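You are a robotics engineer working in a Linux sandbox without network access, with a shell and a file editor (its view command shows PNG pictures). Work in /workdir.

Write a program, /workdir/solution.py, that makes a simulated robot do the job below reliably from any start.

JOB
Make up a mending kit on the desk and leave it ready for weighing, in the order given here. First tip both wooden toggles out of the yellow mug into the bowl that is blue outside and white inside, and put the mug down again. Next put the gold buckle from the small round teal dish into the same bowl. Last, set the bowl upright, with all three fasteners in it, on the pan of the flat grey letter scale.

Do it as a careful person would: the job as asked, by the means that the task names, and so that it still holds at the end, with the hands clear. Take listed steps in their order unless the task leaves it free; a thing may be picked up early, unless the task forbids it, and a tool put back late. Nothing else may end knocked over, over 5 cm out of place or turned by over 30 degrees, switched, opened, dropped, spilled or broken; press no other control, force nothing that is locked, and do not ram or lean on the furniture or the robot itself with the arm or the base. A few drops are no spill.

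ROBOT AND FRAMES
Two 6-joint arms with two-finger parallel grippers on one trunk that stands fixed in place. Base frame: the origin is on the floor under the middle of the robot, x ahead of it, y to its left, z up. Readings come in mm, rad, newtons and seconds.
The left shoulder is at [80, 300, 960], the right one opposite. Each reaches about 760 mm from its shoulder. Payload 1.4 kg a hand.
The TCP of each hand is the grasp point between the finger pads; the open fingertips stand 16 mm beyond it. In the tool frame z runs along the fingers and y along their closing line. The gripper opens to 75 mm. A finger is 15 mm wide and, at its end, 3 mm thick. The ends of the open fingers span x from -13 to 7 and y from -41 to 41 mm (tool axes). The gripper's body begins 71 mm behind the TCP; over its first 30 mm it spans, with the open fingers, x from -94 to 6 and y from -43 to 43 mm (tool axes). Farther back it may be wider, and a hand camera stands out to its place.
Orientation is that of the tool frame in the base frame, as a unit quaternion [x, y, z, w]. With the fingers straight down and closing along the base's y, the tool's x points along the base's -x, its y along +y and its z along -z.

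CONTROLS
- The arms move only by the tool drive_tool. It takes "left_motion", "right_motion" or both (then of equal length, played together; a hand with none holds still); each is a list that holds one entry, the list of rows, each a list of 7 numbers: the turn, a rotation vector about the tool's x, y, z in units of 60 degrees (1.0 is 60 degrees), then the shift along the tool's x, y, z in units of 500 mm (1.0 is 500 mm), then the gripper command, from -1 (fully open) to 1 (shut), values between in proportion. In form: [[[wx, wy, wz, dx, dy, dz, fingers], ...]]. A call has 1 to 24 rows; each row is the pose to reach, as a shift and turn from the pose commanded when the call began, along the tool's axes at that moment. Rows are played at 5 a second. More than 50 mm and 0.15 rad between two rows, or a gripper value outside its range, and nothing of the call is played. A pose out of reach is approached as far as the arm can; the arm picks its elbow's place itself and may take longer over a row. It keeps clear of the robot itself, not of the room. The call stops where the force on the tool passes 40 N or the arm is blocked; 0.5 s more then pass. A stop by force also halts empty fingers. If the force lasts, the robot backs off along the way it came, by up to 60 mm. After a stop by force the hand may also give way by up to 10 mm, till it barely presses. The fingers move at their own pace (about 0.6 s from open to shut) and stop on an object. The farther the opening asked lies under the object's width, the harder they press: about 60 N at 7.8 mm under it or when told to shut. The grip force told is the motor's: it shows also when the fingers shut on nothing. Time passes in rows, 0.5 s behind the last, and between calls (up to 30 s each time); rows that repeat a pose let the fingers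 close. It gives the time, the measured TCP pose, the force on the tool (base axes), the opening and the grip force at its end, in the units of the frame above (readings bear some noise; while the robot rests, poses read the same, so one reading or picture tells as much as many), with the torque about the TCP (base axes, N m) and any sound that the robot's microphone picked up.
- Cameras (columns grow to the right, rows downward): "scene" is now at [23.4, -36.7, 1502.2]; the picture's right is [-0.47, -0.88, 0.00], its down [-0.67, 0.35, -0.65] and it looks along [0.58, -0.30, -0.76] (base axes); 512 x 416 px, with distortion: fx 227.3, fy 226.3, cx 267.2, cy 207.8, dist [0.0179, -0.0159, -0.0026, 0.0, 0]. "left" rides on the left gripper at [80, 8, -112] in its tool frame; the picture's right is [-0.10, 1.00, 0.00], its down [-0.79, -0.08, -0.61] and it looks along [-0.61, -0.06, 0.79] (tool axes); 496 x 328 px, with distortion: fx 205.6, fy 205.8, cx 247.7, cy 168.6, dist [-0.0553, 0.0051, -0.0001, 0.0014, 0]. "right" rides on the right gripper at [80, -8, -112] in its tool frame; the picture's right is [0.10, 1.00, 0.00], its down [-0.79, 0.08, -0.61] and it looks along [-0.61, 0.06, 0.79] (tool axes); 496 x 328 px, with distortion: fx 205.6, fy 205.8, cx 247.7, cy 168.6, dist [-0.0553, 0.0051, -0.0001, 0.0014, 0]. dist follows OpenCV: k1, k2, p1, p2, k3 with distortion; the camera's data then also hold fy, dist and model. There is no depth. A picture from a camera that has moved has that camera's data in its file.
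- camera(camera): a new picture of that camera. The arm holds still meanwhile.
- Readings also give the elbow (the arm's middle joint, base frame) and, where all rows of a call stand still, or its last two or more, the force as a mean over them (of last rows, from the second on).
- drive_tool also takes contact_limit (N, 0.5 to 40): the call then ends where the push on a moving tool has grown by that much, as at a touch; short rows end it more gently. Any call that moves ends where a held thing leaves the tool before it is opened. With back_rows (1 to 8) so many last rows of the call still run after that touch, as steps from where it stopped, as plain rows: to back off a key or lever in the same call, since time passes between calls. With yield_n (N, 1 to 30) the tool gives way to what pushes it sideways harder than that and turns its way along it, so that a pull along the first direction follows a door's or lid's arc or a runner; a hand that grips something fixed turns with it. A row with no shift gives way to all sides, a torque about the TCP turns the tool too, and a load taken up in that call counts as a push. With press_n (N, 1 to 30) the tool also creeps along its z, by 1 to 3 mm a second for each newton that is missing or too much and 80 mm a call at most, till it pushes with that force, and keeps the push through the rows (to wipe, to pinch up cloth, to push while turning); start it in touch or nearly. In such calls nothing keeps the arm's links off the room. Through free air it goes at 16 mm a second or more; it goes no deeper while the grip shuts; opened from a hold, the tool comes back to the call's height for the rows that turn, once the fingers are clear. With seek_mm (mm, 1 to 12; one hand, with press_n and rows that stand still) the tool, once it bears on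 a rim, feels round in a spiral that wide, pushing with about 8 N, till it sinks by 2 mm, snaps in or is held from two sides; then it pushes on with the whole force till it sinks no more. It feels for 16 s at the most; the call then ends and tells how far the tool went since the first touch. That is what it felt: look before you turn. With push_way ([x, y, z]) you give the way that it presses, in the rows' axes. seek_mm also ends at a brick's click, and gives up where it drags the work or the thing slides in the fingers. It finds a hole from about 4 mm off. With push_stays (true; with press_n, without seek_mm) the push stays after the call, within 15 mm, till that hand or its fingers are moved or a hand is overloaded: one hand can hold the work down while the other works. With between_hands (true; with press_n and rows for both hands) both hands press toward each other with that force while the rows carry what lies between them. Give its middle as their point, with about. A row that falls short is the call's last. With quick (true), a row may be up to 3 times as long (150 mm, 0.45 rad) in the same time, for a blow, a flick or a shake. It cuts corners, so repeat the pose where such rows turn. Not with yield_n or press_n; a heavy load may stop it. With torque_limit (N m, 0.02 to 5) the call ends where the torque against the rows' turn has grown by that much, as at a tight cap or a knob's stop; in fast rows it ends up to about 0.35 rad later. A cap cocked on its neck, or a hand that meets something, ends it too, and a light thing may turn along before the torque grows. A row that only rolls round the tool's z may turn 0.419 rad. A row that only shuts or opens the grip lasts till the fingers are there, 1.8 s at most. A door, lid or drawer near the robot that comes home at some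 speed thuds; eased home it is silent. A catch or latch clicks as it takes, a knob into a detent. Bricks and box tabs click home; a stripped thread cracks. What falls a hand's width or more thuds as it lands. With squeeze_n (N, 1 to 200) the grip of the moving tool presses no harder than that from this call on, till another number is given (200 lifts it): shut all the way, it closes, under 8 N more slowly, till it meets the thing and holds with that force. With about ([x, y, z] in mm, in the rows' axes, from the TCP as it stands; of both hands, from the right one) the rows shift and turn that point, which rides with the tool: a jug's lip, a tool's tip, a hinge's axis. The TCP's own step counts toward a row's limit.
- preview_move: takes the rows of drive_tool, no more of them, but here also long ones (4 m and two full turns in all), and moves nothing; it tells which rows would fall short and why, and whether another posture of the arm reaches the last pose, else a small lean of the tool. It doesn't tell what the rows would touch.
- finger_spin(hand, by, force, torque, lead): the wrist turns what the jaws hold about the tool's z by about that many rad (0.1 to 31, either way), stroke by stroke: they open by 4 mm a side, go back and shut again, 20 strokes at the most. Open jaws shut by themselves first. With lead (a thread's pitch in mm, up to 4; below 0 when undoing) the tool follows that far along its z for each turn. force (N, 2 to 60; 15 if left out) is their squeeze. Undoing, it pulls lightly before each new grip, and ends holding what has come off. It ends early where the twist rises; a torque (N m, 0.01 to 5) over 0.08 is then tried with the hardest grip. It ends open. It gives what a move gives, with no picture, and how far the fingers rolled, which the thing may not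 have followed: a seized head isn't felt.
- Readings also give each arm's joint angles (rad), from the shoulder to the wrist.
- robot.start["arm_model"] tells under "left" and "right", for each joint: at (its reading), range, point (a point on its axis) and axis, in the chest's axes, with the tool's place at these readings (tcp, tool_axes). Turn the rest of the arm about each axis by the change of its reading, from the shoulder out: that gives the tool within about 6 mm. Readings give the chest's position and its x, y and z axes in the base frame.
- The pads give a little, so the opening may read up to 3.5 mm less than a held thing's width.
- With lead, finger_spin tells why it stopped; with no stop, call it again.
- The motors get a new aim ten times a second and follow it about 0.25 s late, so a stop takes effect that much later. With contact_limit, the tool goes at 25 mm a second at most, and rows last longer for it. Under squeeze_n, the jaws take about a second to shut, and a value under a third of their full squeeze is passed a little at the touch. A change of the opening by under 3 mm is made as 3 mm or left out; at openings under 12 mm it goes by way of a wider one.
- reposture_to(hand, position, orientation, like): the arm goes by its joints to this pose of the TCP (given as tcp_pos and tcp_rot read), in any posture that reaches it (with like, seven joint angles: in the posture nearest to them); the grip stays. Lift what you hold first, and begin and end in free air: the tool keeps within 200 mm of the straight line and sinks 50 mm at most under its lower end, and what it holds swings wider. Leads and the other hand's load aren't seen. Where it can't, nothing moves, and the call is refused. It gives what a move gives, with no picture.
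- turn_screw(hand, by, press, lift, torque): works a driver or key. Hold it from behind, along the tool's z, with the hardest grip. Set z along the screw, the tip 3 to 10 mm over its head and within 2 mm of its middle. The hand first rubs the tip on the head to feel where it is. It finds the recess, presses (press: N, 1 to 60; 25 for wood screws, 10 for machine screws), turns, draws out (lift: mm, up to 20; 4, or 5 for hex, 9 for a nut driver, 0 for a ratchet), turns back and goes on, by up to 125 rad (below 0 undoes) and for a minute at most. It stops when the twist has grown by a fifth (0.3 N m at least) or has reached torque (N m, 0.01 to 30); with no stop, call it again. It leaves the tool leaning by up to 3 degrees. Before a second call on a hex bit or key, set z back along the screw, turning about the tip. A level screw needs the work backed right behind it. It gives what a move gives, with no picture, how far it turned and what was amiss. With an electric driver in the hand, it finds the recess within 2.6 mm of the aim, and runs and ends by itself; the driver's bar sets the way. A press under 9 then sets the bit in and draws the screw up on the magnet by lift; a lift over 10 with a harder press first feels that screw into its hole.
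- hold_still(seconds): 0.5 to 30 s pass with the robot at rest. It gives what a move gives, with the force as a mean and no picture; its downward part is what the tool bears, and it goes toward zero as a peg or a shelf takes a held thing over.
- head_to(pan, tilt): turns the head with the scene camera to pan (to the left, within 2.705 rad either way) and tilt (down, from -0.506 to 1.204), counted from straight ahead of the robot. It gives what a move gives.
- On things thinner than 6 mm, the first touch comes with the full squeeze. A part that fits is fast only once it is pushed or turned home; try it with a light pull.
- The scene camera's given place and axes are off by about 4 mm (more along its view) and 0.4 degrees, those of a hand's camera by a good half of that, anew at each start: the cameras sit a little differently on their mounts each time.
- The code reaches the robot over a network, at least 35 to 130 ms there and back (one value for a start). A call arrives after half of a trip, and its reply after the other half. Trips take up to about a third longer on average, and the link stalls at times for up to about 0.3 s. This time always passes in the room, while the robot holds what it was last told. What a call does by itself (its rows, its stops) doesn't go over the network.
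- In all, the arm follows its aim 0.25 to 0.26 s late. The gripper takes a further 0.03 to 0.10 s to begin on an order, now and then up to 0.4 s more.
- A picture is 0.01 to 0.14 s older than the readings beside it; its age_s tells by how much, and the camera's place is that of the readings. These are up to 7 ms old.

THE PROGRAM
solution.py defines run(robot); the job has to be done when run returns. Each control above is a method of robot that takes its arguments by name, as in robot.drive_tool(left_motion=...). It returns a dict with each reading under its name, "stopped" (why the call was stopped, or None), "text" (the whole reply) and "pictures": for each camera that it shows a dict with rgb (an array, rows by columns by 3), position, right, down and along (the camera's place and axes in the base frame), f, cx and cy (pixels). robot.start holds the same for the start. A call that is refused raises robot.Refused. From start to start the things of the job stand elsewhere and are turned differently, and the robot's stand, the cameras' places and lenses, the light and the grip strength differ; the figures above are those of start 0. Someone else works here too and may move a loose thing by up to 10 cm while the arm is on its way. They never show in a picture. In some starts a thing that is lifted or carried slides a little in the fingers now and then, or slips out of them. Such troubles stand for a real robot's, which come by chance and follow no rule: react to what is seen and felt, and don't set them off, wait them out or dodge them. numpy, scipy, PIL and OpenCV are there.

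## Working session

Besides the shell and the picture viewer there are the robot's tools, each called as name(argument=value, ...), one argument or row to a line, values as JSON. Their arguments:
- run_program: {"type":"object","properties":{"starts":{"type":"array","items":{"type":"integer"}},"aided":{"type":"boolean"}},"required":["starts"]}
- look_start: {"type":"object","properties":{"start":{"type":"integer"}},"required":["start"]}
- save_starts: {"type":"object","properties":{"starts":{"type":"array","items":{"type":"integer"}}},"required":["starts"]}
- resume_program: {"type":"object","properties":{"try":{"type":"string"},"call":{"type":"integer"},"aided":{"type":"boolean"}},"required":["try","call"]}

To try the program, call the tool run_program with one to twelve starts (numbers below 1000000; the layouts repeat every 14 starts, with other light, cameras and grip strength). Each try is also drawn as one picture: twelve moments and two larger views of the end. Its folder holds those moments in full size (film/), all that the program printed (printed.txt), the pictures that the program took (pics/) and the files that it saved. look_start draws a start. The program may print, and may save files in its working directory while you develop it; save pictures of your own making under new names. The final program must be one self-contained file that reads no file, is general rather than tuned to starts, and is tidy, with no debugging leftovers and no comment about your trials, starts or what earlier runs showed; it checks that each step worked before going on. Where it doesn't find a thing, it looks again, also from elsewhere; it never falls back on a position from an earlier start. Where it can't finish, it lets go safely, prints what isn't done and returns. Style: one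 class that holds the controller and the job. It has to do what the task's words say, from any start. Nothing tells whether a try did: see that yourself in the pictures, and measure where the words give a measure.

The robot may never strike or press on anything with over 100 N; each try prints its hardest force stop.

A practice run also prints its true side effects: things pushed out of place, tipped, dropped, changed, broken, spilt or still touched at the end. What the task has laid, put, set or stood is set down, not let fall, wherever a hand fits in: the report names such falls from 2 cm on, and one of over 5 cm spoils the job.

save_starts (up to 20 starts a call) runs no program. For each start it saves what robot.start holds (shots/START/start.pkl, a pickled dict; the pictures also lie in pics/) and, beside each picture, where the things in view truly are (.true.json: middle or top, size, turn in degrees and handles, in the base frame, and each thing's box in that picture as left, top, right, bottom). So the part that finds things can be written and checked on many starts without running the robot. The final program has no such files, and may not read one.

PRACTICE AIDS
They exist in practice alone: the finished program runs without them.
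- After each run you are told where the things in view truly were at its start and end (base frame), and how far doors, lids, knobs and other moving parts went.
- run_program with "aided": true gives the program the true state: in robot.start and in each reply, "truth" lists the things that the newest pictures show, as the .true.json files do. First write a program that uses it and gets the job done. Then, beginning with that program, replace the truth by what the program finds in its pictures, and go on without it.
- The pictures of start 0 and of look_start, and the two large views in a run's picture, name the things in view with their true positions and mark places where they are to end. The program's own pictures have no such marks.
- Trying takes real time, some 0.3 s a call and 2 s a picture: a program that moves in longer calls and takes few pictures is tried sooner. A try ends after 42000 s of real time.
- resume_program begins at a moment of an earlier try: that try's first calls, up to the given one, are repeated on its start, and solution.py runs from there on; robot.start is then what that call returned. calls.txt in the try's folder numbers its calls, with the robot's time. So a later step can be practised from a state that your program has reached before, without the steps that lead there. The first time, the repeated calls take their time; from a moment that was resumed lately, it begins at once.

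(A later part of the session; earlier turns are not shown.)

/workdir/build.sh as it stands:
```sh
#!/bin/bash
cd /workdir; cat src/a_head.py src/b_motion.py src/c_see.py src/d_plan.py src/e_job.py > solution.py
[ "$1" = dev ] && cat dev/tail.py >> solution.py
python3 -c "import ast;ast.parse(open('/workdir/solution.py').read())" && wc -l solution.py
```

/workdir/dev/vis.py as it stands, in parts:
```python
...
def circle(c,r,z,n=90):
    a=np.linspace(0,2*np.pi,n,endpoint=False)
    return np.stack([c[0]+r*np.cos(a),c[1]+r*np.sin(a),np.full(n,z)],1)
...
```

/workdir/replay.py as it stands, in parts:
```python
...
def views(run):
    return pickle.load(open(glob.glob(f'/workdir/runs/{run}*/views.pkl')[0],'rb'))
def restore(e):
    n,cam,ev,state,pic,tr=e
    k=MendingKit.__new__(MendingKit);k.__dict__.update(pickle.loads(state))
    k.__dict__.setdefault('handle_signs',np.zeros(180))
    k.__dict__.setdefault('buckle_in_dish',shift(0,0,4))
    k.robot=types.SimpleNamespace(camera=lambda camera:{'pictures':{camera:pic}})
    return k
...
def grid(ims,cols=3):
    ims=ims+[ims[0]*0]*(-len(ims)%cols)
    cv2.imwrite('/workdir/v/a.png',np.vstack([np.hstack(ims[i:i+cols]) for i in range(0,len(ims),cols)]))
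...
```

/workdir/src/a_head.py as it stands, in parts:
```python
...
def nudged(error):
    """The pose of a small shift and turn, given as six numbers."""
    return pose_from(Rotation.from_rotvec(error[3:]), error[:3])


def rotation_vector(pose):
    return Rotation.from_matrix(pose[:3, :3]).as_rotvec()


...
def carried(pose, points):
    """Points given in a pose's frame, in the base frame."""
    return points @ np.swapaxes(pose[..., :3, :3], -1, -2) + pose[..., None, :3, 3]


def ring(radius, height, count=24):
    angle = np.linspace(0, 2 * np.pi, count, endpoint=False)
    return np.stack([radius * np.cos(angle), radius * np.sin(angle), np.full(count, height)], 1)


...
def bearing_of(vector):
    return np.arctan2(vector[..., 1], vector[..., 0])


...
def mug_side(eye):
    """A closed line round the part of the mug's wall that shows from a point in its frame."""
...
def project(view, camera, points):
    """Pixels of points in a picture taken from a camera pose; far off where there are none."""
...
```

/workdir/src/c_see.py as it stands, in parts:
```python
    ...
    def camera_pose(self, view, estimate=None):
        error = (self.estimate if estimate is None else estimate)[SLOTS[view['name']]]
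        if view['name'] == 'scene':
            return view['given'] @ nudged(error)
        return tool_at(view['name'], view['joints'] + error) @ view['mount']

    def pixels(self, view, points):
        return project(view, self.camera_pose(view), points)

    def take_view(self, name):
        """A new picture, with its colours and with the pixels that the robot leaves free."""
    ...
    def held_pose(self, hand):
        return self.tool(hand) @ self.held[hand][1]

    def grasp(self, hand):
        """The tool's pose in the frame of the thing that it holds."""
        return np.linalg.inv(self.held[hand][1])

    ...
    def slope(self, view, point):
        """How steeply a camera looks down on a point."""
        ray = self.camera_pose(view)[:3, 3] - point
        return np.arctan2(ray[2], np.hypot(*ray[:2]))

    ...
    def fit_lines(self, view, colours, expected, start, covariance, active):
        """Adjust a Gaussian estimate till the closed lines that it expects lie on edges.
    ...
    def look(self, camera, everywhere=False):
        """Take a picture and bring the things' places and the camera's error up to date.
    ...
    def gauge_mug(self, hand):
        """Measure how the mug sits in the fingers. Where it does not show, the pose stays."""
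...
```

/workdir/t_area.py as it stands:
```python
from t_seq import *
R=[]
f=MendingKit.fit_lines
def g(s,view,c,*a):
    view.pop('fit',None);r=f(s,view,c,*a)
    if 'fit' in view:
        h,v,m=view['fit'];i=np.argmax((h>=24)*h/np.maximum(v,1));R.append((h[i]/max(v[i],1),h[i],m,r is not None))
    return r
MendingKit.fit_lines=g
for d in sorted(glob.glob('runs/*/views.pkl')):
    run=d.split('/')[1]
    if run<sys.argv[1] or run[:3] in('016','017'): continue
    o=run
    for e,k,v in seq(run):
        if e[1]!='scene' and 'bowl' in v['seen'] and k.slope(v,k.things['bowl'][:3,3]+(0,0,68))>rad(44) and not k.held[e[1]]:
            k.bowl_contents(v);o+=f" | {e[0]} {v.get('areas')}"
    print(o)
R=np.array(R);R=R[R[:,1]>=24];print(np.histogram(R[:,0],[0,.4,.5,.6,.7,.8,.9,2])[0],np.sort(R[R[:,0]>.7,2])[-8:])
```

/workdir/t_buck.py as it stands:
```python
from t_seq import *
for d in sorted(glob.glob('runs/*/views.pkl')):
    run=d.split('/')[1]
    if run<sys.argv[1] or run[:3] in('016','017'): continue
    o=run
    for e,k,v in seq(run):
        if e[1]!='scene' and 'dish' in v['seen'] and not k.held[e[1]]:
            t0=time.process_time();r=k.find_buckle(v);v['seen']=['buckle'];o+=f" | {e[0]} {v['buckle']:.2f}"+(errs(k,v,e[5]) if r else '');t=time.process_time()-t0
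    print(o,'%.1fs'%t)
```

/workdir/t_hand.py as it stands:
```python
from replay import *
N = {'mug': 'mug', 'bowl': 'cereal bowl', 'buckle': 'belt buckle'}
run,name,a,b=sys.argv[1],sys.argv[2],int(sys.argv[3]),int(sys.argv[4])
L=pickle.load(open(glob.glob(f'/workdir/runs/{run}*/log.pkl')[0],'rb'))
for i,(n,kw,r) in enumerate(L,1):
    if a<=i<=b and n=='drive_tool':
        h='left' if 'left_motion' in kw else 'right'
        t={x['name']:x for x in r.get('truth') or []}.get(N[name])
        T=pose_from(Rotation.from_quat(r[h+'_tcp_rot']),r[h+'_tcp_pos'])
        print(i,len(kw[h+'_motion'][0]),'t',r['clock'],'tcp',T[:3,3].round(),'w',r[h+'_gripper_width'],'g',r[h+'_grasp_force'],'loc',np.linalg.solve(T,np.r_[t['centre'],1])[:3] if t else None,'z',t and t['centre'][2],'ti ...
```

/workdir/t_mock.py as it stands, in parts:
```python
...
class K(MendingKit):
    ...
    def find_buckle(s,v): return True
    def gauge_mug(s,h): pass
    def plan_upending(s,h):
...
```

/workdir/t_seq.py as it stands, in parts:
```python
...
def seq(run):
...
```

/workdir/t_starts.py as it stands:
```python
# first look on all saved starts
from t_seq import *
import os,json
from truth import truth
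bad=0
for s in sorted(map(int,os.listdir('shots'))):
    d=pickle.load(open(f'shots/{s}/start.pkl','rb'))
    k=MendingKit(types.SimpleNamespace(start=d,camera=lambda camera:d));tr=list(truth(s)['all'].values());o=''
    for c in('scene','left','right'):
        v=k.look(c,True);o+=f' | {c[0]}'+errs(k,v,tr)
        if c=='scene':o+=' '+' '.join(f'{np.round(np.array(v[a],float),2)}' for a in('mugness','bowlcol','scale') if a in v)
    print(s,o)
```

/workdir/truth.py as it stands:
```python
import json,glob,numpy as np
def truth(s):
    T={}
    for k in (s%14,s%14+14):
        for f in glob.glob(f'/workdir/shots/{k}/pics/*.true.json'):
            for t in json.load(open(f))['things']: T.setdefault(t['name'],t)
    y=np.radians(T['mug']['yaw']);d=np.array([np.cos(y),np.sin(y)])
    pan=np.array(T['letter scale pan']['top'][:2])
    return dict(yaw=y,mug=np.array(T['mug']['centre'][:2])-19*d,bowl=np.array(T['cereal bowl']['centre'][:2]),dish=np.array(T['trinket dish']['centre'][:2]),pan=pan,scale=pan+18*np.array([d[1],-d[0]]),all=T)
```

```bash
cd /workdir && sed -i 's/    def gauge_mug(s,h): pass/    def gauge_mug(s,h): pass\n    def touch_down(s,h): s.slide(h,shift(0,0,-7)@s.aimed_tool(h))/' t_mock.py && python3 t_mock.py 2>&1 | grep -v "kit stands" | sed 's/ \[.*buckle/ buckle/; s/bowl.*//'
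```

```text
0  buckle:right (grasp 0.0 up 4 [45.] z65 lay [72. 56. 33.]) [22,18,z62] [18,9,z111] [20,23] [33,21] [26,13] 
1  buckle:left (grasp 0.0 up 4 [55.] z77 lay [72. 56. 33.]) [23,16,z75] [20,16,z113] [18,9] [34,9] [27,21] 
2  buckle:right (grasp 10.0 up 4 [45.] z64 lay [72. 56. 33.]) [23,11,z60] [18,9,z115] [20,19] [34,19] [26,15] 
3  buckle:left (grasp 5.0 up 4 [55.] z76 lay [72. 56. 33.]) [24,8,z74] [16,19,z114] [25,9] [31,9] [27,25] 
4  buckle:left (grasp 1.0 up 4 [55.] z76 lay [72. 56. 33.]) [21,10,z69] [17,9,z106] [20,19] [34,19] [26,15] 
5  buckle:right (grasp 0.0 up 4 [55.] z77 lay [72. 56. 33.]) [23,11,z76] [18,8,z112] [20,18] [34,18] [26,16] 
6  buckle:left (grasp 5.0 up 4 [55.] z77 lay [72. 56. 33.]) [24,12,z75] [17,15,z113] [18,10] [19,10] [26,24] 
7  buckle:right (grasp 15.0 up 4 [55.] z77 lay [72. 56. 33.]) [24,11,z72] [17,15,z112] [18,11] [29,11] [27,21] 
8  buckle:right (grasp 5.0 up 4 [55.] z75 lay [72. 56. 33.]) [24,7,z74] [18,10,z113] [20,16] [34,16] [26,18] 
9  buckle:right (grasp 5.0 up 4 [55.] z76 lay [72. 56. 33.]) [24,11,z75] [17,14,z112] [18,12] [31,12] [27,13] 
10  buckle:left (grasp 0.0 up 4 [55.] z77 lay [72. 56. 33.]) [24,15,z75] [17,13,z106] [18,6] [18,6] [25,12] 
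11  buckle:right (grasp 0.0 up 4 [65.] z90 lay [72. 56. 33.]) [20,15,z91] [17,8,z112] [20,20] [34,20] [26,15] 
12  buckle:right (grasp 10.0 up 4 [55.] z75 lay [72. 56. 33.]) [24,6,z73] [18,22,z111] [18,6] [30,6] [27,14] 
13  buckle:left (grasp 0.0 up 4 [55.] z77 lay [72. 56. 33.]) [23,14,z76] [17,12,z114] [19,9] [18,9] [27,17] 
```

```bash
cd /workdir && ./build.sh dev
```

```text
1434 solution.py
```

run_program(
  starts=[113,117,119,121],
  aided=true,
)

```text
start 113: the program ran to its end; ended at 133 s after 89 calls; force stops 0; side effects: none; picture: runs/019_start113/film.png
truly, at the start (base frame, mm): mug middle [600.0, -203.0, 807.0], turned -138.0 degrees; cereal bowl middle [460.0, -95.0, 794.0], turned 116.0 degrees; belt buckle middle [345.0, 105.0, 766.0], turned -138.0 degrees; letter scale pan top [714.0, 11.0, 778.0], turned -138.0 degrees; thread spool middle [369.0, 330.0, 787.0], turned -95.0 degrees; sewing machine switch middle [403.0, 340.0, 795.0], turned to -0.0 degrees (shut 0.0, open 20.0); sewing speed dial middle [391.0, 373.0, 875.0], turned to 0.0 degrees (shut 0.0, open 70.0); stitch selector middle [391.0, 373.0, 965.0], turned to 0.0 degrees (shut 0.0, open 70.0); trinket dish middle [345.0, 105.0, 771.0], turned -138.0 degrees; handwheel middle [493.0, 372.0, 975.0], turned to -0.0 degrees (shut 0.0, open 360.0); empty bobbin middle [312.0, 386.0, 766.0], turned -138.0 degrees; sewing machine middle [354.0, 525.0, 926.0], turned -48.0 degrees; letter scale tare button middle [603.0, 51.0, 779.0], slid to -0.0 (shut 0.0, open 2.0); stapler middle [742.0, 277.0, 776.0], turned -128.0 degrees; stapler arm middle [741.0, 276.0, 801.0], turned to -0.0 degrees (shut 0.0, open 9.0); letter scale middle [702.0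, 24.0, 769.0], turned -138.0 degrees
truly, at the end (base frame, mm): mug middle [606.0, -202.0, 807.0], turned -135.0 degrees; cereal bowl middle [713.0, 8.0, 812.0], turned 178.0 degrees; wooden toggle middle [717.0, -9.0, 791.0], turned 140.0 degrees; wooden toggle middle [710.0, -32.0, 802.0], turned 88.0 degrees; belt buckle middle [729.0, 14.0, 788.0], turned -156.0 degrees; letter scale pan top [720.0, 15.0, 778.0], turned -137.0 degrees; letter scale tare button middle [609.0, 54.0, 779.0], slid to -0.0 (shut 0.0, open 2.0); letter scale middle [708.0, 28.0, 769.0], turned -137.0 degrees; stapler arm middle [741.0, 276.0, 801.0], turned to -0.0 degrees (shut 0.0, open 9.0); stapler middle [742.0, 277.0, 776.0], turned -128.0 degrees; trinket dish middle [346.0, 102.0, 771.0], turned -138.0 degrees; battery charger middle [880.0, -165.0, 776.0], turned -48.0 degrees; thread spool middle [797.0, 287.0, 1227.0], turned -58.0 degrees; stitch selector middle [391.0, 373.0, 965.0], turned to 0.0 degrees (shut 0.0, open 70.0); thread spool middle [844.0, 290.0, 1227.0], turned -96.0 degrees; battery charger cord middle [1042.0, 13.0, 772.0]
truly, parts that move: sewing machine switch turns from 0 (shut) to 20 (open) degrees: -0 at the start, -0 to -0 on the way, -0 at the end; sewing speed dial turns from 0 (shut) to 70 (open) degrees: 0 at the start, 0 to 0 on the way, 0 at the end; stitch selector turns from 0 (shut) to 70 (open) degrees: 0 at the start, 0 to 0 on the way, 0 at the end; handwheel turns from 0 (shut) to 360 (open) degrees: -0 at the start, -0 to -0 on the way, -0 at the end; letter scale tare button slides from 0 (shut) to 2 (open) mm: -0 at the start, -0 to -0 on the way, -0 at the end; stapler arm turns from 0 (shut) to 9 (open) degrees: -0 at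 the start, -0 to -0 on the way, -0 at the end; charger contact 1 slides from 0 (shut) to 4 (open) mm: -0 at the start, -0 to -0 on the way, -0 at the end; charger contact 2 slides from 0 (shut) to 4 (open) mm: -0 at the start, -0 to -0 on the way, -0 at the end
The mending kit stands on the scale.

start 117: the program ran to its end; ended at 123 s after 80 calls; force stops 0; side effects: none; picture: runs/019_start117/film.png
truly, at the start (base frame, mm): mug middle [622.0, -290.0, 807.0], turned -140.0 degrees; cereal bowl middle [472.0, -142.0, 794.0], turned -95.0 degrees; belt buckle middle [379.0, 28.0, 766.0], turned -140.0 degrees; letter scale pan top [744.0, -81.0, 778.0], turned -140.0 degrees; empty bobbin middle [357.0, 310.0, 766.0], turned -140.0 degrees; thread spool middle [412.0, 252.0, 787.0], turned -97.0 degrees; stitch selector middle [436.0, 294.0, 965.0], turned to 0.0 degrees (shut 0.0, open 70.0); sewing machine switch middle [446.0, 261.0, 795.0], turned to -0.0 degrees (shut 0.0, open 20.0); sewing machine middle [405.0, 448.0, 926.0], turned -50.0 degrees; handwheel middle [538.0, 289.0, 975.0], turned to -0.0 degrees (shut 0.0, open 360.0); trinket dish middle [379.0, 28.0, 771.0], turned -140.0 degrees; winder spindle middle [491.0, 344.0, 1033.0], turned to 0.0 degrees (shut 0.0, open 360.0); bobbin cover middle [263.0, 505.0, 830.0], slid to 0.0 (shut 0.0, open 28.0); wound bobbin middle [271.0, 512.0, 822.0], turned -140.0 degrees; letter scale tare button middle [635.0, -37.0, 779.0], slid to -0.0 (shut 0.0, open 2.0); letter scale middle [732.0, -67.0, 769.0], turned -140.0 degrees
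truly, at the end (base frame, mm): mug middle [628.0, -295.0, 807.0], turned -137.0 degrees; cereal bowl middle [743.0, -87.0, 812.0], turned -141.0 degrees; belt buckle middle [758.0, -89.0, 794.0], turned 147.0 degrees; letter scale pan top [744.0, -81.0, 778.0], turned -140.0 degrees; empty bobbin middle [357.0, 310.0, 766.0], turned -140.0 degrees; thread spool middle [412.0, 252.0, 787.0], turned -97.0 degrees; letter scale tare button middle [635.0, -37.0, 779.0], slid to -0.0 (shut 0.0, open 2.0); stitch selector middle [436.0, 294.0, 965.0], turned to 0.0 degrees (shut 0.0, open 70.0); letter scale middle [732.0, -67.0, 769.0], turned -140.0 degrees; sewing machine switch middle [446.0, 261.0, 795.0], turned to -0.0 degrees (shut 0.0, open 20.0); sewing machine middle [405.0, 448.0, 926.0], turned -50.0 degrees; trinket dish middle [378.0, 28.0, 771.0], turned -140.0 degrees; handwheel middle [538.0, 289.0, 975.0], turned to -0.0 degrees (shut 0.0, open 360.0); winder spindle middle [491.0, 344.0, 1033.0], turned to 0.0 degrees (shut 0.0, open 360.0); bobbin cover middle [263.0, 505.0, 830.0], slid to 0.0 (shut 0.0, open 28.0); wound bobbin middle [271.0, 512.0, 822.0], turned -140.0 degrees
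truly, parts that move: stitch selector turns from 0 (shut) to 70 (open) degrees: 0 at the start, 0 to 0 on the way, 0 at the end; sewing machine switch turns from 0 (shut) to 20 (open) degrees: -0 at the start, -0 to -0 on the way, -0 at the end; handwheel turns from 0 (shut) to 360 (open) degrees: -0 at the start, -0 to -0 on the way, -0 at the end; winder spindle turns from 0 (shut) to 360 (open) degrees: 0 at the start, 0 to 0 on the way, 0 at the end; bobbin cover slides from 0 (shut) to 28 (open) mm: 0 at the start, 0 to 0 on the way, 0 at the end; letter scale tare button slides from 0 (shut) to 2 (open) mm: -0 at the start, -0 to -0 on the way, -0 at the end; sewing speed dial turns from 0 (shut) to 70 (open) degrees: 0 at the start, 0 to 0 on the way, 0 at the end; needle bar slides from 0 (shut) to 22 (open) mm: 0.3 at the start, 0.3 to 0.3 on the way, 0.3 at the end
The mending kit stands on the scale.

start 119: the program ran to its end; ended at 134 s after 87 calls; force stops 0; side effects: none; picture: runs/019_start119/film.png
truly, at the start (base frame, mm): mug middle [656.0, -133.0, 807.0], turned -129.0 degrees; cereal bowl middle [461.0, 7.0, 794.0], turned -136.0 degrees; belt buckle middle [355.0, 131.0, 766.0], turned -129.0 degrees; letter scale pan top [735.0, 96.0, 778.0], turned -129.0 degrees; sewing speed dial middle [360.0, 403.0, 875.0], turned to 0.0 degrees (shut 0.0, open 70.0); sewing machine switch middle [376.0, 372.0, 795.0], turned to -0.0 degrees (shut 0.0, open 20.0); thread spool middle [345.0, 357.0, 787.0], turned -86.0 degrees; stitch selector middle [360.0, 403.0, 965.0], turned to 0.0 degrees (shut 0.0, open 70.0); handwheel middle [460.0, 418.0, 975.0], turned to -0.0 degrees (shut 0.0, open 360.0); empty bobbin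 middle [279.0, 403.0, 766.0], turned -129.0 degrees; trinket dish middle [355.0, 131.0, 771.0], turned -129.0 degrees; sewing machine middle [299.0, 548.0, 926.0], turned -39.0 degrees; letter scale tare button middle [619.0, 118.0, 779.0], slid to -0.0 (shut 0.0, open 2.0); stapler middle [721.0, 363.0, 776.0], turned -119.0 degrees; stapler arm middle [720.0, 362.0, 801.0], turned to -0.0 degrees (shut 0.0, open 9.0); bobbin cover middle [149.0, 576.0, 830.0], slid to 0.0 (shut 0.0, open 28.0)
truly, at the end (base frame, mm): mug middle [660.0, -130.0, 807.0], turned -129.0 degrees; cereal bowl middle [737.0, 90.0, 812.0], turned -81.0 degrees; wooden toggle middle [758.0, 84.0, 791.0], turned -92.0 degrees; wooden toggle middle [734.0, 70.0, 791.0], turned -12.0 degrees; belt buckle middle [743.0, 103.0, 794.0], turned -105.0 degrees; letter scale pan top [735.0, 96.0, 778.0], turned -129.0 degrees; letter scale tare button middle [619.0, 118.0, 779.0], slid to -0.0 (shut 0.0, open 2.0); letter scale middle [721.0, 107.0, 769.0], turned -129.0 degrees; stapler arm middle [720.0, 362.0, 801.0], turned to -0.0 degrees (shut 0.0, open 9.0); stapler middle [721.0, 363.0, 776.0], turned -119.0 degrees; trinket dish middle [356.0, 130.0, 771.0], turned -129.0 degrees; handwheel middle [460.0, 418.0, 975.0], turned to -0.0 degrees (shut 0.0, open 360.0); battery charger middle [927.0, -52.0, 776.0], turned -39.0 degrees; stitch selector middle [360.0, 403.0, 965.0], turned to 0.0 degrees (shut 0.0, open 70.0); thread spool middle [774.0, 382.0, 1227.0], turned -49.0 degrees; winder spindle middle [404.0, 463.0, 1033.0], turned to 0.0 degrees (shut 0.0, open 360.0)
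truly, parts that move: sewing speed dial turns from 0 (shut) to 70 (open) degrees: 0 at the start, 0 to 0 on the way, 0 at the end; sewing machine switch turns from 0 (shut) to 20 (open) degrees: -0 at the start, -0 to -0 on the way, -0 at the end; stitch selector turns from 0 (shut) to 70 (open) degrees: 0 at the start, 0 to 0 on the way, 0 at the end; handwheel turns from 0 (shut) to 360 (open) degrees: -0 at the start, -0 to -0 on the way, -0 at the end; letter scale tare button slides from 0 (shut) to 2 (open) mm: -0 at the start, -0 to -0 on the way, -0 at the end; stapler arm turns from 0 (shut) to 9 (open) degrees: -0 at the start, -0 to -0 on the way, -0 at the end; bobbin cover slides from 0 (shut) to 28 (open) mm: 0 at the start, 0 to 0 on the way, 0 at the end; charger contact 1 slides from 0 (shut) to 4 (open) mm: -0 at the start, -0 to -0 on the way, -0 at the end
The mending kit stands on the scale.

start 121: the program ran to its end; ended at 136 s after 83 calls; force stops 0; side effects: none; picture: runs/019_start121/film.png
truly, at the start (base frame, mm): mug middle [646.0, -177.0, 807.0], turned -128.0 degrees; cereal bowl middle [514.0, -92.0, 794.0], turned 26.0 degrees; belt buckle middle [343.0, 85.0, 766.0], turned -128.0 degrees; letter scale pan top [722.0, 53.0, 778.0], turned -128.0 degrees; handwheel middle [445.0, 373.0, 975.0], turned to -0.0 degrees (shut 0.0, open 360.0); sewing speed dial middle [344.0, 357.0, 875.0], turned to 0.0 degrees (shut 0.0, open 70.0); thread spool middle [330.0, 311.0, 787.0], turned -85.0 degrees; stapler arm middle [706.0, 319.0, 801.0], turned to -0.0 degrees (shut 0.0, open 9.0); stapler middle [706.0, 320.0, 776.0], turned -118.0 degrees; sewing machine cord middle [573.0, 521.0, 775.0];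 empty bobbin middle [264.0, 357.0, 766.0], turned -128.0 degrees; letter scale tare button middle [607.0, 74.0, 779.0], slid to -0.0 (shut 0.0, open 2.0); sewing machine middle [282.0, 501.0, 926.0], turned -38.0 degrees; trinket dish middle [343.0, 85.0, 771.0], turned -128.0 degrees; letter scale middle [708.0, 64.0, 769.0], turned -128.0 degrees; sewing machine plug middle [665.0, 592.0, 870.0], turned -38.0 degrees
truly, at the end (base frame, mm): mug middle [653.0, -173.0, 807.0], turned -127.0 degrees; cereal bowl middle [727.0, 41.0, 812.0], turned 81.0 degrees; wooden toggle middle [755.0, 41.0, 795.0], turned -101.0 degrees; letter scale middle [708.0, 64.0, 769.0], turned -128.0 degrees; stapler arm middle [706.0, 319.0, 801.0], turned to -0.0 degrees (shut 0.0, open 9.0); stapler middle [706.0, 320.0, 776.0], turned -118.0 degrees; trinket dish middle [349.0, 81.0, 771.0], turned -127.0 degrees; handwheel middle [445.0, 373.0, 975.0], turned to -0.0 degrees (shut 0.0, open 360.0); battery charger middle [916.0, -93.0, 776.0], turned -38.0 degrees; stitch selector middle [344.0, 357.0, 965.0], turned to 0.0 degrees (shut 0.0, open 70.0); thread spool middle [330.0, 311.0, 787.0], turned -85.0 degrees; thread spool middle [759.0, 339.0, 1227.0], turned -49.0 degrees; battery charger cord middle [1045.0, 109.0, 772.0]; winder spindle middle [388.0, 418.0, 1033.0], turned to 0.0 degrees (shut 0.0, open 360.0); thread spool middle [805.0, 351.0, 1227.0], turned -86.0 degrees; thread spool middle [764.0, 379.0, 1227.0], turned -118.0 degrees
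truly, parts that move: handwheel turns from 0 (shut) to 360 (open) degrees: -0 at the start, -0 to -0 on the way, -0 at the end; sewing speed dial turns from 0 (shut) to 70 (open) degrees: 0 at the start, 0 to 0 on the way, 0 at the end; stapler arm turns from 0 (shut) to 9 (open) degrees: -0 at the start, -0 to -0 on the way, -0 at the end; letter scale tare button slides from 0 (shut) to 2 (open) mm: -0 at the start, -0 to -0 on the way, -0 at the end; sewing machine switch turns from 0 (shut) to 20 (open) degrees: -0 at the start, -0 to -0 on the way, -0 at the end; stitch selector turns from 0 (shut) to 70 (open) degrees: 0 at the start, 0 to 0 on the way, 0 at the end; charger contact 1 slides from 0 (shut) to 4 (open) mm: -0 at the start, -0 to -0 on the way, -0 at the end; charger contact 2 slides from 0 (shut) to 4 (open) mm: -0 at the start, -0 to -0 on the way, -0 at the end
The mending kit stands on the scale.
```

```bash
cd /workdir && cat > brief.sh <<'E'
#!/bin/bash
for d in runs/$1*; do echo "== $d"; grep -E "INHAND|MOVED|GAUGE|STOP|LET GO|SOUND|contents|buckle False|END|offsets" $d/log.txt | sed 's/(array.*float64([^)]*))//' | cut -c1-150; done
E
chmod +x brief.sh; ./brief.sh 019
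```

```text
== runs/019_start113
  INHAND #14 mug tilt-off 0 loc [-11.  -5.  48.] w 13.5
  offsets right [ 1.1 -0.1 -0.1  1.4  1.7 -0.4] lean 55 w 13.5
#15 GAUGE [-4.  1.  1.] [-1.  4. -2.] tcp in mug [61. -1. 69.]  tilt 4 true 1
  INHAND #16 mug tilt-off 5 loc [-6. -1. 51.] w 13.5
#21 GAUGE [-2. -0.  1.] [ 0.  1. -0.] tcp in mug [59. -1. 69.]  tilt 59 true 65
#26 GAUGE [ 2.  0. -1.] [-0.  4. -0.] tcp in mug [61. -1. 69.]  tilt 56 true 62
  contents (517, 0) (2, np.False_)
  INHAND #49 buckle tilt-off 1 loc [-5.  2. 19.] w 23.0
  offsets left [-1.5 -1.6  1.  -1.5 -1.2  1.6] lean 0 w 23.0
  contents (336, 430) (1, np.True_)
  INHAND #70 bowl tilt-off 9 loc [ 49. -55.  34.] w 3.0
  offsets left [-1.2 -0.5  0.7 -1.8 -2.  -0.3] lean 47 w 2.8
  MOVED #75 scale [6. 4. 0.] tcp-to-it 115
  INHAND #82 bowl tilt-off 2 loc [ 49. -50.  38.] w 2.8
  MOVED #84 bowl [-5.  0. -5.] tcp-to-it 85
END t 133.1 calls 89
== runs/019_start117
  INHAND #17 mug tilt-off 11 loc [-4.  3. 46.] w 13.4
  offsets right [-0.4  0.5 -0.8  1.6  1.5  3.1] lean 55 w 13.4
#18 GAUGE [ 0. -0.  3.] [ 0. -6.  1.] tcp in mug [62.  0. 65.]  tilt 6 true 11
  INHAND #19 mug tilt-off 5 loc [-4.  2. 52.] w 13.2
#22 GAUGE [ 0. -0. -4.] [ 2. -3. -1.] tcp in mug [66.  0. 66.]  tilt 62 true 65
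  INHAND #26 mug tilt-off -0 loc [-9.  2. 53.] w 13.4
#27 GAUGE [-1. -0. -1.] [ 0.  5. -0.] tcp in mug [67.  0. 68.]  tilt 56 true 60
  INHAND #28 mug tilt-off 9 loc [-2.  8. 53.] w 13.2
  MOVED #32 mug [ -1.  -2. -12.] tcp-to-it 57
  contents (539, 0) (2, np.False_)
  INHAND #48 buckle tilt-off 1 loc [ 0. -1. 20.] w 23.2
  offsets right [-0.7 -0.1 -0.2  1.5  0.3  1.9] lean 1 w 23.2
  contents (514, 449) (2, np.True_)
  MOVED #67 bowl [16.  2.  4.] tcp-to-it 71
  MOVED #67 buckle [17. -1.  4.] tcp-to-it 85
  INHAND #68 bowl tilt-off 6 loc [11. 64. 29.] w 10.4
  offsets right [-0.3 -0.2  0.9  0.7 -0.3  1.7] lean 45 w 10.4
END t 122.5 calls 80
== runs/019_start119
  INHAND #16 mug tilt-off 0 loc [-16.  -6.  59.] w 13.4
  offsets right [-0.   1.3 -1.   4.3  1.8 -2.7] lean 55 w 13.4
#17 GAUGE [-5.  0.  3.] [-0.  5. -1.] tcp in mug [59. -0. 68.]  tilt 4 true 1
  INHAND #18 mug tilt-off 8 loc [-2. -8. 55.] w 13.2
#20 GAUGE [-3.  0.  2.] [ 0. -3. -0.] tcp in mug [56. -0. 69.]  tilt 62 true 68
#25 GAUGE [0. 0. 0.] [ 0.  0. -0.] tcp in mug [56. -0. 68.]  tilt 60 true 66
  MOVED #30 mug [-4. -5. -7.] tcp-to-it 59
  contents (514, 0) (2, np.False_)
  INHAND #46 buckle tilt-off 0 loc [-12.  -5.  16.] w 23.1
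  offsets right [-0.4  1.8 -1.   5.2  1.7 -3.6] lean 10 w 23.1
  contents (517, 473) (2, np.True_)
  INHAND #75 bowl tilt-off 1 loc [ 21. -57.  30.] w 10.3
  offsets left [ 0.6  0.7 -0.3  2.2  0.8 -2. ] lean 46 w 10.3
END t 133.8 calls 87
== runs/019_start121
  INHAND #14 mug tilt-off 1 loc [-4.  7. 42.] w 13.4
  offsets right [-1.  -0.1  0.5 -2.4 -2.6 -3.1] lean 55 w 13.4
#15 GAUGE [-7.  0.  3.] [-0.  5. -1.] tcp in mug [58. -0. 70.]  tilt 5 true 1
#19 GAUGE [-1. -0.  1.] [-0.  1.  1.] tcp in mug [57. -0. 71.]  tilt 59 true 63
#24 GAUGE [ 0.  0. -1.] [-0.  3. -0.] tcp in mug [58. -0. 71.]  tilt 57 true 61
  contents (650, 0) (2, np.False_)
  MOVED #44 dish [ 6. -4.  0.] tcp-to-it 13
  INHAND #45 buckle tilt-off 1 loc [ 2.  7. 18.] w 23.1
  offsets right [-1.  -0.5  0.8 -2.1 -3.  -2.4] lean 5 w 23.1
  INHAND #46 buckle tilt-off -5 loc [ 1.  6. 21.] w 23.0
  contents (574, 484) (2, np.True_)
  MOVED #69 bowl [ 6. -5.  3.] tcp-to-it 78
  MOVED #69 buckle [-2. -2. -6.] tcp-to-it 74
  INHAND #70 bowl tilt-off 5 loc [ 18. -72.  29.] w 10.4
  offsets left [ 1.   1.  -0.8  3.   0.   2.9] lean 46 w 10.4
END t 136.0 calls 83
```

```bash
cd /workdir && sed -n '/PICK bowl/,$p' runs/019_start113/log.txt | cut -c1-170; python3 t_hand.py 019_start113 bowl 66 86
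```

```text
PICK bowl t 94.9
#62 look left: bowl[ 5. -5.] mug[ 4. -6.]+3deg (mugness 0.62)
#63 settle left [ 0.3  0.5 -3.3] -> [-0.3 -0.1 -1.2] in 1 tcp [483. -18. 860.]
#65 look left: bowl[ 5. -4.]
#67 fingers left 46 -> 46.0 err [-0.5  0.2 -0.5] -> [-1.4  0.  -0.7] F [3.6, -3.1, -0.9]
#68 settle left [-0.4 -0.7  1.9] -> [-0.4 -0.7  1.9] in 0 tcp [507. -45. 814.]
#69 fingers left 0 -> 10.0 err [-0.4 -0.7  1.9] -> [-0.  -2.3  2.3] F [-4.3, 3.7, 2.1]
  INHAND #70 bowl tilt-off 9 loc [ 49. -55.  34.] w 3.0
#70 settle left [ 2.8 -4.3 10.6] -> [ 1.8 -2.5  7.3] in 4 tcp [509. -47. 844.]
  offsets left [-1.2 -0.5  0.7 -1.8 -2.  -0.3] lean 47 w 2.8
  MOVED #75 scale [6. 4. 0.] tcp-to-it 115
#75 settle left [ 7.1  1.1 12.3] -> [ 7.7 -2.5  8.3] in 4 tcp [684.  78. 860.]
#80 look scene: dish[ 3. -2.] mug[ 5. -5.]+3deg scale[ 6. -6.] (scale 0.82) (mugness 0.88)
  INHAND #82 bowl tilt-off 2 loc [ 49. -50.  38.] w 2.8
  MOVED #84 bowl [-5.  0. -5.] tcp-to-it 85
#84 fingers left 13 -> 12.8 err [-0.7  0.4  2.9] -> [-0.1  0.8  6. ] F [-2.6, 2.3, -0.6]
#85 fingers left 46 -> 45.8 err [-0.1  0.8  6. ] -> [-1.9  1.7 -4.4] F [3.8, -1.5, -0.9]
#88 look left: bowl[ 9. -4.]
#89 look scene: bowl[ 8. -6.] dish[ 3. -2.] mug[ 5. -5.]+3deg scale[ 9. -6.] (scale 0.78) (mugness 0.88)
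END t 133.1 calls 89
66 2 t 102.0 tcp [483. -10. 858.] w 75.0 g 0.1 loc [ 31.85 -63.83  82.  ] z 794.0 tilt 0 
67 2 t 103.2 tcp [482. -11. 858.] w 46.0 g 0.0 loc [ 31.55 -62.91  82.13] z 794.0 tilt 0 
68 9 t 105.5 tcp [507. -38. 811.] w 46.0 g 0.1 loc [ 24.83 -67.99  22.61] z 794.0 tilt 0 
69 3 t 106.9 tcp [508. -40. 811.] w 10.0 g 59.0 loc [ 21.59 -67.26  24.2 ] z 795.0 tilt 2 
70 6 t 108.6 tcp [511. -42. 844.] w 3.0 g 58.7 loc [ 45.32 -60.23  37.8 ] z 802.0 tilt 11 
71 2 t 109.6 tcp [510. -40. 842.] w 2.8 g 59.2 loc [ 45.45 -60.73  37.4 ] z 800.0 tilt 11 
72 2 t 110.5 tcp [510. -40. 842.] w 2.8 g 59.1 loc [ 45.36 -61.09  37.01] z 800.0 tilt 11 
73 2 t 111.5 tcp [510. -39. 842.] w 2.8 g 59.3 loc [ 44.28 -61.75  37.54] z 800.0 tilt 11 
74 2 t 112.4 tcp [510. -40. 841.] w 2.8 g 59.0 loc [ 43.47 -61.05  36.92] z 800.0 tilt 11 
75 15 t 116.0 tcp [682.  90. 859.] w 2.8 g 59.0 loc [ 46.12 -59.45  33.7 ] z 818.0 tilt 11 
76 2 t 116.9 tcp [684.  88. 858.] w 2.8 g 59.2 loc [ 45.39 -59.36  32.94] z 818.0 tilt 11 
77 2 t 117.9 tcp [683.  88. 856.] w 2.8 g 59.1 loc [ 44.16 -59.44  32.05] z 818.0 tilt 10 
78 2 t 118.8 tcp [682.  88. 856.] w 2.8 g 59.0 loc [ 43.61 -59.61  32.31] z 818.0 tilt 10 
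79 2 t 119.8 tcp [683.  87. 855.] w 2.8 g 59.2 loc [ 43.24 -60.01  32.06] z 817.0 tilt 10 
81 2 t 120.9 tcp [688.  86. 857.] w 2.8 g 59.1 loc [ 42.96 -64.11  35.51] z 818.0 tilt 11 
82 8 t 123.1 tcp [698.  80. 855.] w 2.8 g 59.2 loc [ 46.02 -60.95  35.74] z 816.0 tilt 8 
83 2 t 124.0 tcp [698.  80. 858.] w 2.8 g 59.1 loc [ 47.32 -60.93  36.88] z 817.0 tilt 8 
84 3 t 125.8 tcp [698.  80. 861.] w 12.8 g 0.1 loc [ 56.47 -57.26  37.93] z 812.0 tilt 0 
85 2 t 126.9 tcp [696.  81. 851.] w 45.8 g 0.0 loc [ 48.17 -61.85  32.22] z 812.0 tilt 0 
86 8 t 129.1 tcp [664.  73. 899.] w 45.8 g 0.1 loc [ 59.82 -50.77  89.14] z 812.0 tilt 0 
```

```bash
cd /workdir && python3 t_hand.py 019_start113 buckle 47 57;  python3 t_hand.py 019_start117 buckle 46 57; python3 t_hand.py 019_start117 mug 14 34
```

```text
47 3 t 72.7 tcp [342. 107. 780.] w 45.8 g 0.0 loc [-1.31 -4.27 14.15] z 766.0 tilt 0 
48 3 t 74.2 tcp [343. 106. 780.] w 23.0 g 59.2 loc [-1.2  -2.67 14.11] z 766.0 tilt 0 
49 7 t 76.2 tcp [342. 108. 805.] w 23.0 g 59.0 loc [-1.51 -2.06 14.5 ] z 790.0 tilt 1 
50 14 t 79.5 tcp [350.  78. 823.] w 23.0 g 59.0 loc [-4.1  -2.49  7.69] z 822.0 tilt 55 
51 14 t 82.9 tcp [442. -67. 855.] w 23.0 g 59.8 loc [-5.62 -6.07  9.27] z 857.0 tilt 71 
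53 2 t 84.0 tcp [443. -67. 855.] w 23.0 g 58.7 loc [-5.52 -6.3   9.82] z 857.0 tilt 71 
54 5 t 85.6 tcp [459. -79. 818.] w 23.0 g 58.7 loc [-3.87 -6.36 10.16] z 815.0 tilt 55 
55 7 t 87.6 tcp [466. -86. 788.] w 23.0 g 58.7 loc [-2.13 -4.85 12.81] z 778.0 tilt 33 
56 3 t 89.0 tcp [466. -86. 788.] w 33.0 g 0.0 loc [-0.32 -4.87 21.23] z 770.0 tilt 0 
57 2 t 89.9 tcp [464. -84. 786.] w 37.0 g 0.0 loc [-4.22 -4.55 20.92] z 770.0 tilt 0 
46 3 t 66.5 tcp [378.  36. 782.] w 46.0 g 0.0 loc [ 5.14 -6.84 15.75] z 766.0 tilt 0 
47 3 t 67.8 tcp [378.  36. 782.] w 23.2 g 57.2 loc [ 5.03 -5.89 15.75] z 766.0 tilt 0 
48 7 t 69.8 tcp [375.  33. 802.] w 23.2 g 57.0 loc [ 5.17 -5.95 17.02] z 785.0 tilt 2 
49 16 t 73.5 tcp [360.  35. 824.] w 23.2 g 57.2 loc [ 1.84 -7.29 23.29] z 809.0 tilt 54 
50 20 t 78.1 tcp [ 444. -148.  871.] w 23.2 g 57.8 loc [ 7.95 -1.17 16.15] z 859.0 tilt 70 
52 2 t 79.3 tcp [ 445. -148.  871.] w 23.2 g 56.6 loc [ 7.6  -1.15 15.33] z 859.0 tilt 70 
53 5 t 80.8 tcp [ 468. -140.  834.] w 23.2 g 56.8 loc [ 7.09 -1.16 15.3 ] z 820.0 tilt 55 
54 7 t 82.8 tcp [ 482. -134.  804.] w 23.2 g 57.0 loc [ 5.61 -3.84 14.87] z 789.0 tilt 34 
55 3 t 84.4 tcp [ 483. -134.  806.] w 33.2 g 0.0 loc [15.75  2.26 25.12] z 776.0 tilt 33 
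56 2 t 85.5 tcp [ 483. -134.  806.] w 37.2 g 0.1 loc [15.94  2.39 24.99] z 776.0 tilt 33 
57 8 t 87.7 tcp [ 451. -148.  850.] w 37.2 g 0.0 loc [11.02  2.79 81.91] z 776.0 tilt 33 
15 2 t 16.8 tcp [ 595. -316.  830.] w 46.0 g 0.1 loc [-1.88  1.02 43.98] z 807.0 tilt 0 
16 3 t 18.2 tcp [ 595. -317.  829.] w 14.0 g 56.8 loc [-3.89 -0.65 45.2 ] z 807.0 tilt 0 
17 6 t 19.9 tcp [ 596. -316.  852.] w 13.4 g 57.0 loc [ 5.44  1.23 43.84] z 823.0 tilt 11 
19 14 t 23.4 tcp [ 486. -238.  945.] w 13.2 g 57.1 loc [ 5.27  8.13 50.81] z 896.0 tilt 65 
20 2 t 24.4 tcp [ 486. -238.  941.] w 13.2 g 57.0 loc [ 5.24  7.69 50.17] z 893.0 tilt 65 
23 3 t 25.8 tcp [ 482. -239.  945.] w 13.2 g 57.2 loc [ 3.43  8.26 50.73] z 897.0 tilt 64 
24 12 t 28.8 tcp [ 454. -175.  930.] w 13.2 g 57.2 loc [ 4.33  7.18 54.09] z 895.0 tilt 109 
25 12 t 31.7 tcp [ 437. -133.  907.] w 13.2 g 57.3 loc [ 1.57  3.91 55.75] z 892.0 tilt 138 
26 16 t 35.5 tcp [ 482. -239.  946.] w 13.4 g 56.9 loc [-0.38  8.6  52.56] z 897.0 tilt 60 
28 14 t 38.9 tcp [ 596. -317.  871.] w 13.2 g 57.1 loc [ 6.79  5.51 50.87] z 837.0 tilt 14 
29 2 t 39.9 tcp [ 595. -317.  868.] w 13.2 g 56.9 loc [ 7.04  5.65 50.53] z 834.0 tilt 14 
30 7 t 41.9 tcp [ 602. -318.  852.] w 13.2 g 56.5 loc [ 7.8   4.76 49.28] z 819.0 tilt 15 
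31 2 t 42.8 tcp [ 602. -319.  852.] w 13.2 g 57.8 loc [ 7.88  4.31 49.02] z 819.0 tilt 15 
32 3 t 44.2 tcp [ 601. -320.  850.] w 23.2 g 0.0 loc [17.4   5.08 53.66] z 807.0 tilt 0 
33 2 t 45.3 tcp [ 602. -320.  850.] w 46.2 g 0.1 loc [18.    5.23 53.27] z 807.0 tilt 0 
34 7 t 47.3 tcp [ 569. -344.  891.] w 46.2 g 0.0 loc [ 30.16   5.36 109.48] z 807.0 tilt 0 
```

```bash
cd /workdir && cat > t_dbg.py <<'E'
from t_seq import *
ims=[]
for run in('019_start113','019_start121'):
    V=views(run)
    for e in [V[1],V[2],[e for e in V if e[2]=='gauge'][0]]:
        k=restore(e)
        if e[2]=='gauge': k.gauge_mug(e[1]);v=k.take_view(e[1]);p=k.held_pose(e[1])
        else: v=k.look(e[1]);p=k.things['mug']
        px=k.pixels(v,carried(p,mug_side(np.linalg.solve(p,k.camera_pose(v))[:3,3])));c=px.mean(0);z=3
        M=np.array([[z,0,200-c[0]*z],[0,z,240-c[1]*z]])
        im=cv2.warpAffine(v['rgb'][:,:,::-1].copy(),M,(400,480),flags=cv2.INTER_CUBIC)
        for q in px@M[:,:2].T+M[:,2]:cv2.circle(im,tuple(int(round(a)) for a in q),1,(255,0,0),-1)
        ims.append(im)
grid(ims,3)
E
python3 t_dbg.py
```

```text
(no output)
```

View /workdir/v/a.png

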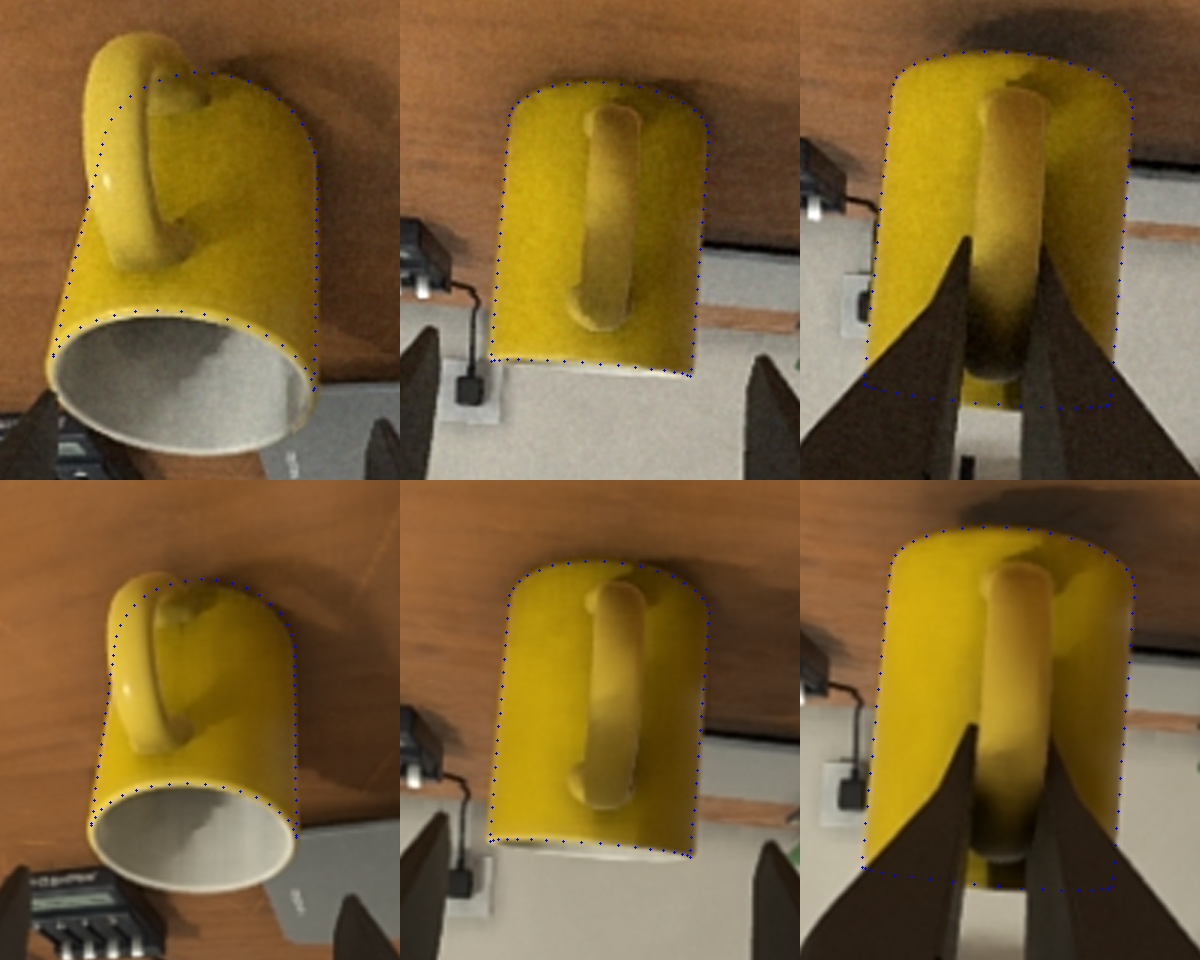

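```bash
cd /workdir && cat > t_dbg.py <<'E'
import replay
from t_seq import *
def mk(r0,r1,z0,z1):
    def f(eye):
        half = np.arccos(min(MUG_RADIUS / np.hypot(*eye[:2]), 0.9))
        run, end = (np.arange(18) + 0.5) / 9 - 1, np.ones(18)
        angle = bearing_of(eye) + half * np.r_[run, end, -run, -end]
        up = (np.r_[-end, run, end, -run] + 1) / 2
        r=r0+(r1-r0)*up
        return np.stack([r*np.cos(angle),r*np.sin(angle),z0+(z1-z0)*up],1)
    return f
for par in((39,39,1,94),(38,39,1,94),(37.5,39,1,94),(37,39,1,94),(37.5,39.5,1,94),(38,40,1,94),(37.5,39,2,94),(37.5,39,0,94)):
    replay.mug_side=mk(*par);o=str(par)
    for run in('019_start113','019_start119','019_start121','019_start117'):
        e=[e for e in views(run) if e[2]=='gauge'][0];k=restore(e);a=k.grasp(e[1]);k.gauge_mug(e[1]);g=k.grasp(e[1])
        o+=' | %s %.1f'%(g[[0,2],3].round(1),np.degrees(rotation_vector(np.linalg.solve(a,g))[1]))
    print(o)
E
python3 t_dbg.py
```

```text
(39, 39, 1, 94) | [61.  68.5] 4.3 | [59.2 68.3] 4.6 | [57.9 70.2] 4.5 | [62.  64.5] -6.1
(38, 39, 1, 94) | [59. 67.] 3.4 | [57.7 66.9] 3.5 | [55.9 68.6] 3.3 | [61.1 63. ] -8.1
(37.5, 39, 1, 94) | [57.8 66.2] 2.8 | [56.5 66.2] 3.1 | [55.6 68. ] 2.6 | [60.1 62.3] -8.8
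(37, 39, 1, 94) | [56.4 64.9] 1.9 | [55.2 65.4] 2.7 | [53.7 67.1] 2.3 | [58.6 62. ] -9.0
(37.5, 39.5, 1, 94) | [59.8 65.9] 1.6 | [57.6 66.4] 2.8 | [57. 68.] 1.9 | [61.3 62.6] -8.9
(38, 40, 1, 94) | [61.3 66.3] 1.6 | [59.7 66.4] 2.0 | [58.8 68.1] 1.4 | [62.6 62.8] -8.9
(37.5, 39, 2, 94) | [57.8 66.9] 2.5 | [56.1 67. ] 3.0 | [55.5 68.6] 2.3 | [59.5 63.3] -8.6
(37.5, 39, 0, 94) | [57.4 65.1] 2.9 | [56.3 65.1] 3.1 | [54.8 66.4] 2.4 | [59.4 61.3] -8.6
```

```bash
cd /workdir && cat > t_dbg.py <<'E'
from t_seq import *
out=[]
for d in sorted(glob.glob('runs/01[029]*/views.pkl')):
    run=d.split('/')[1]
    for e,k,v in seq(run):
        if e[0]==1 and not out:print([t for t in e[5] if t['name'] in('mug','cereal bowl')])
        if e[1]=='scene' or 'mug' not in v['seen']:continue
        cam=np.linalg.solve(k.things['mug'],k.camera_pose(v))
        if np.linalg.norm(cam[:3,3])>300 or k.slope(v,k.things['mug'][:3,3]+(0,0,95))<rad(20):continue
        S=mug_side(cam[:3,3]);up=(S[:,2]-1)/93;R=ring(37.8,95,72)
        def ex(x):
            s=S*np.c_[np.tile((1+(x[6]*(1-up)+x[7]*up+x[9]*4*up*(1-up))/39)[:,None],2),np.ones(72)]
            return project(v,cam@nudged(x[:6]),np.array([R*(1+x[8]/37.8,1+x[8]/37.8,1),s]))
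        f=k.fit_lines(v,['plain','yellow'],ex,np.zeros(12),np.diag(np.array([10,10,10,.1,.1,.1,3,3,3,2,.01,.01])**2),np.arange(12))
        if f:out.append(f[0][6:10])
out=np.array(out);print(len(out),np.median(out,0),out.std(0))
E
python3 t_dbg.py
```

```text
[{'name': 'mug', 'centre': [669.0, 262.0, 807.0], 'size': [116.0, 78.0, 95.0], 'yaw': -89.0, 'tilt': 0, 'foot_top_z': [760.0, 855.0], 'handles': [[670.0, 209.0, 815.0]]}, {'name': 'cereal bowl', 'centre': [490.0, 250.0, 794.0], 'size': [150.0, 148.0, 68.0], 'yaw': 135.0, 'tilt': 0, 'foot_top_z': [760.0, 828.0]}]
[{'name': 'mug', 'centre': [507.0, -137.0, 807.0], 'size': [116.0, 78.0, 95.0], 'yaw': 179.0, 'tilt': 0, 'foot_top_z': [760.0, 855.0], 'handles': [[453.0, -136.0, 815.0]]}, {'name': 'cereal bowl', 'centre': [488.0, 23.0, 794.0], 'size': [150.0, 148.0, 68.0], 'yaw': -25.0, 'tilt': 0, 'foot_top_z': [760.0, 828.0]}]
11 [ 0.06 -0.42  1.21  1.36] [0.71 0.5  0.51 0.32]
```

```bash
cd /workdir && cat > t_dbg.py <<'E'
import replay
from t_seq import *
def mk(r1,d,p,z0):
    def f(eye):
        half = np.arccos(min(MUG_RADIUS / np.hypot(*eye[:2]), 0.9))
        run, end = (np.arange(18) + 0.5) / 9 - 1, np.ones(18)
        angle = bearing_of(eye) + half * np.r_[run, end, -run, -end]
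        up = (np.r_[-end, run, end, -run] + 1) / 2
        r=r1-d*(1-up)**p
        return np.stack([r*np.cos(angle),r*np.sin(angle),z0+(94-z0)*up],1)
    return f
for par in((39.3,2.5,4,1),(39.3,2.5,2,1),(39.3,3.5,3,1),(39.3,3.5,2,1),(39.5,3,1,1),(39.5,4,6,0),(39.5,4,2,0)):
    replay.mug_side=mk(*par);o=str(par)
    for run in('019_start113','019_start119','019_start121','019_start117'):
        e=[e for e in views(run) if e[2]=='gauge'][0];k=restore(e);a=k.grasp(e[1]);k.gauge_mug(e[1]);g=k.grasp(e[1])
        o+=' | %s %.1f'%(g[[0,2],3].round(1),np.degrees(rotation_vector(np.linalg.solve(a,g))[1]))
    print(o)
E
python3 t_dbg.py
```

```text
(39.3, 2.5, 4, 1) | [62.5 65.3] -0.6 | [60.2 65.6] 0.2 | [59.4 66.8] -0.8 | [62.7 62.2] -10.2
(39.3, 2.5, 2, 1) | [60.4 65.2] 0.1 | [59.1 65.5] 0.6 | [58.2 67. ] -0.1 | [61.5 62.1] -9.9
(39.3, 3.5, 3, 1) | [61.5 64.5] -1.6 | [59.8 64.9] -0.9 | [59. 66.] -2.1 | [61.7 61.9] -10.6
(39.3, 3.5, 2, 1) | [59.2 63.8] -1.2 | [57.5 64.2] -0.6 | [57.2 65.8] -1.5 | [61.2 61.7] -10.8
(39.5, 3, 1, 1) | [55.7 64. ] 1.0 | [54.9 64.4] 1.3 | [54.7 66.1] 0.4 | [59.  61.7] -9.6
(39.5, 4, 6, 0) | [64.8 64.5] -2.0 | [62.6 64. ] -2.1 | [61.4 65.5] -2.7 | [64. 61.] -11.3
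(39.5, 4, 2, 0) | [58.5 62.6] -1.4 | [57.8 62.6] -1.4 | [57.  64.2] -2.3 | [62.1 61. ] -10.7
```

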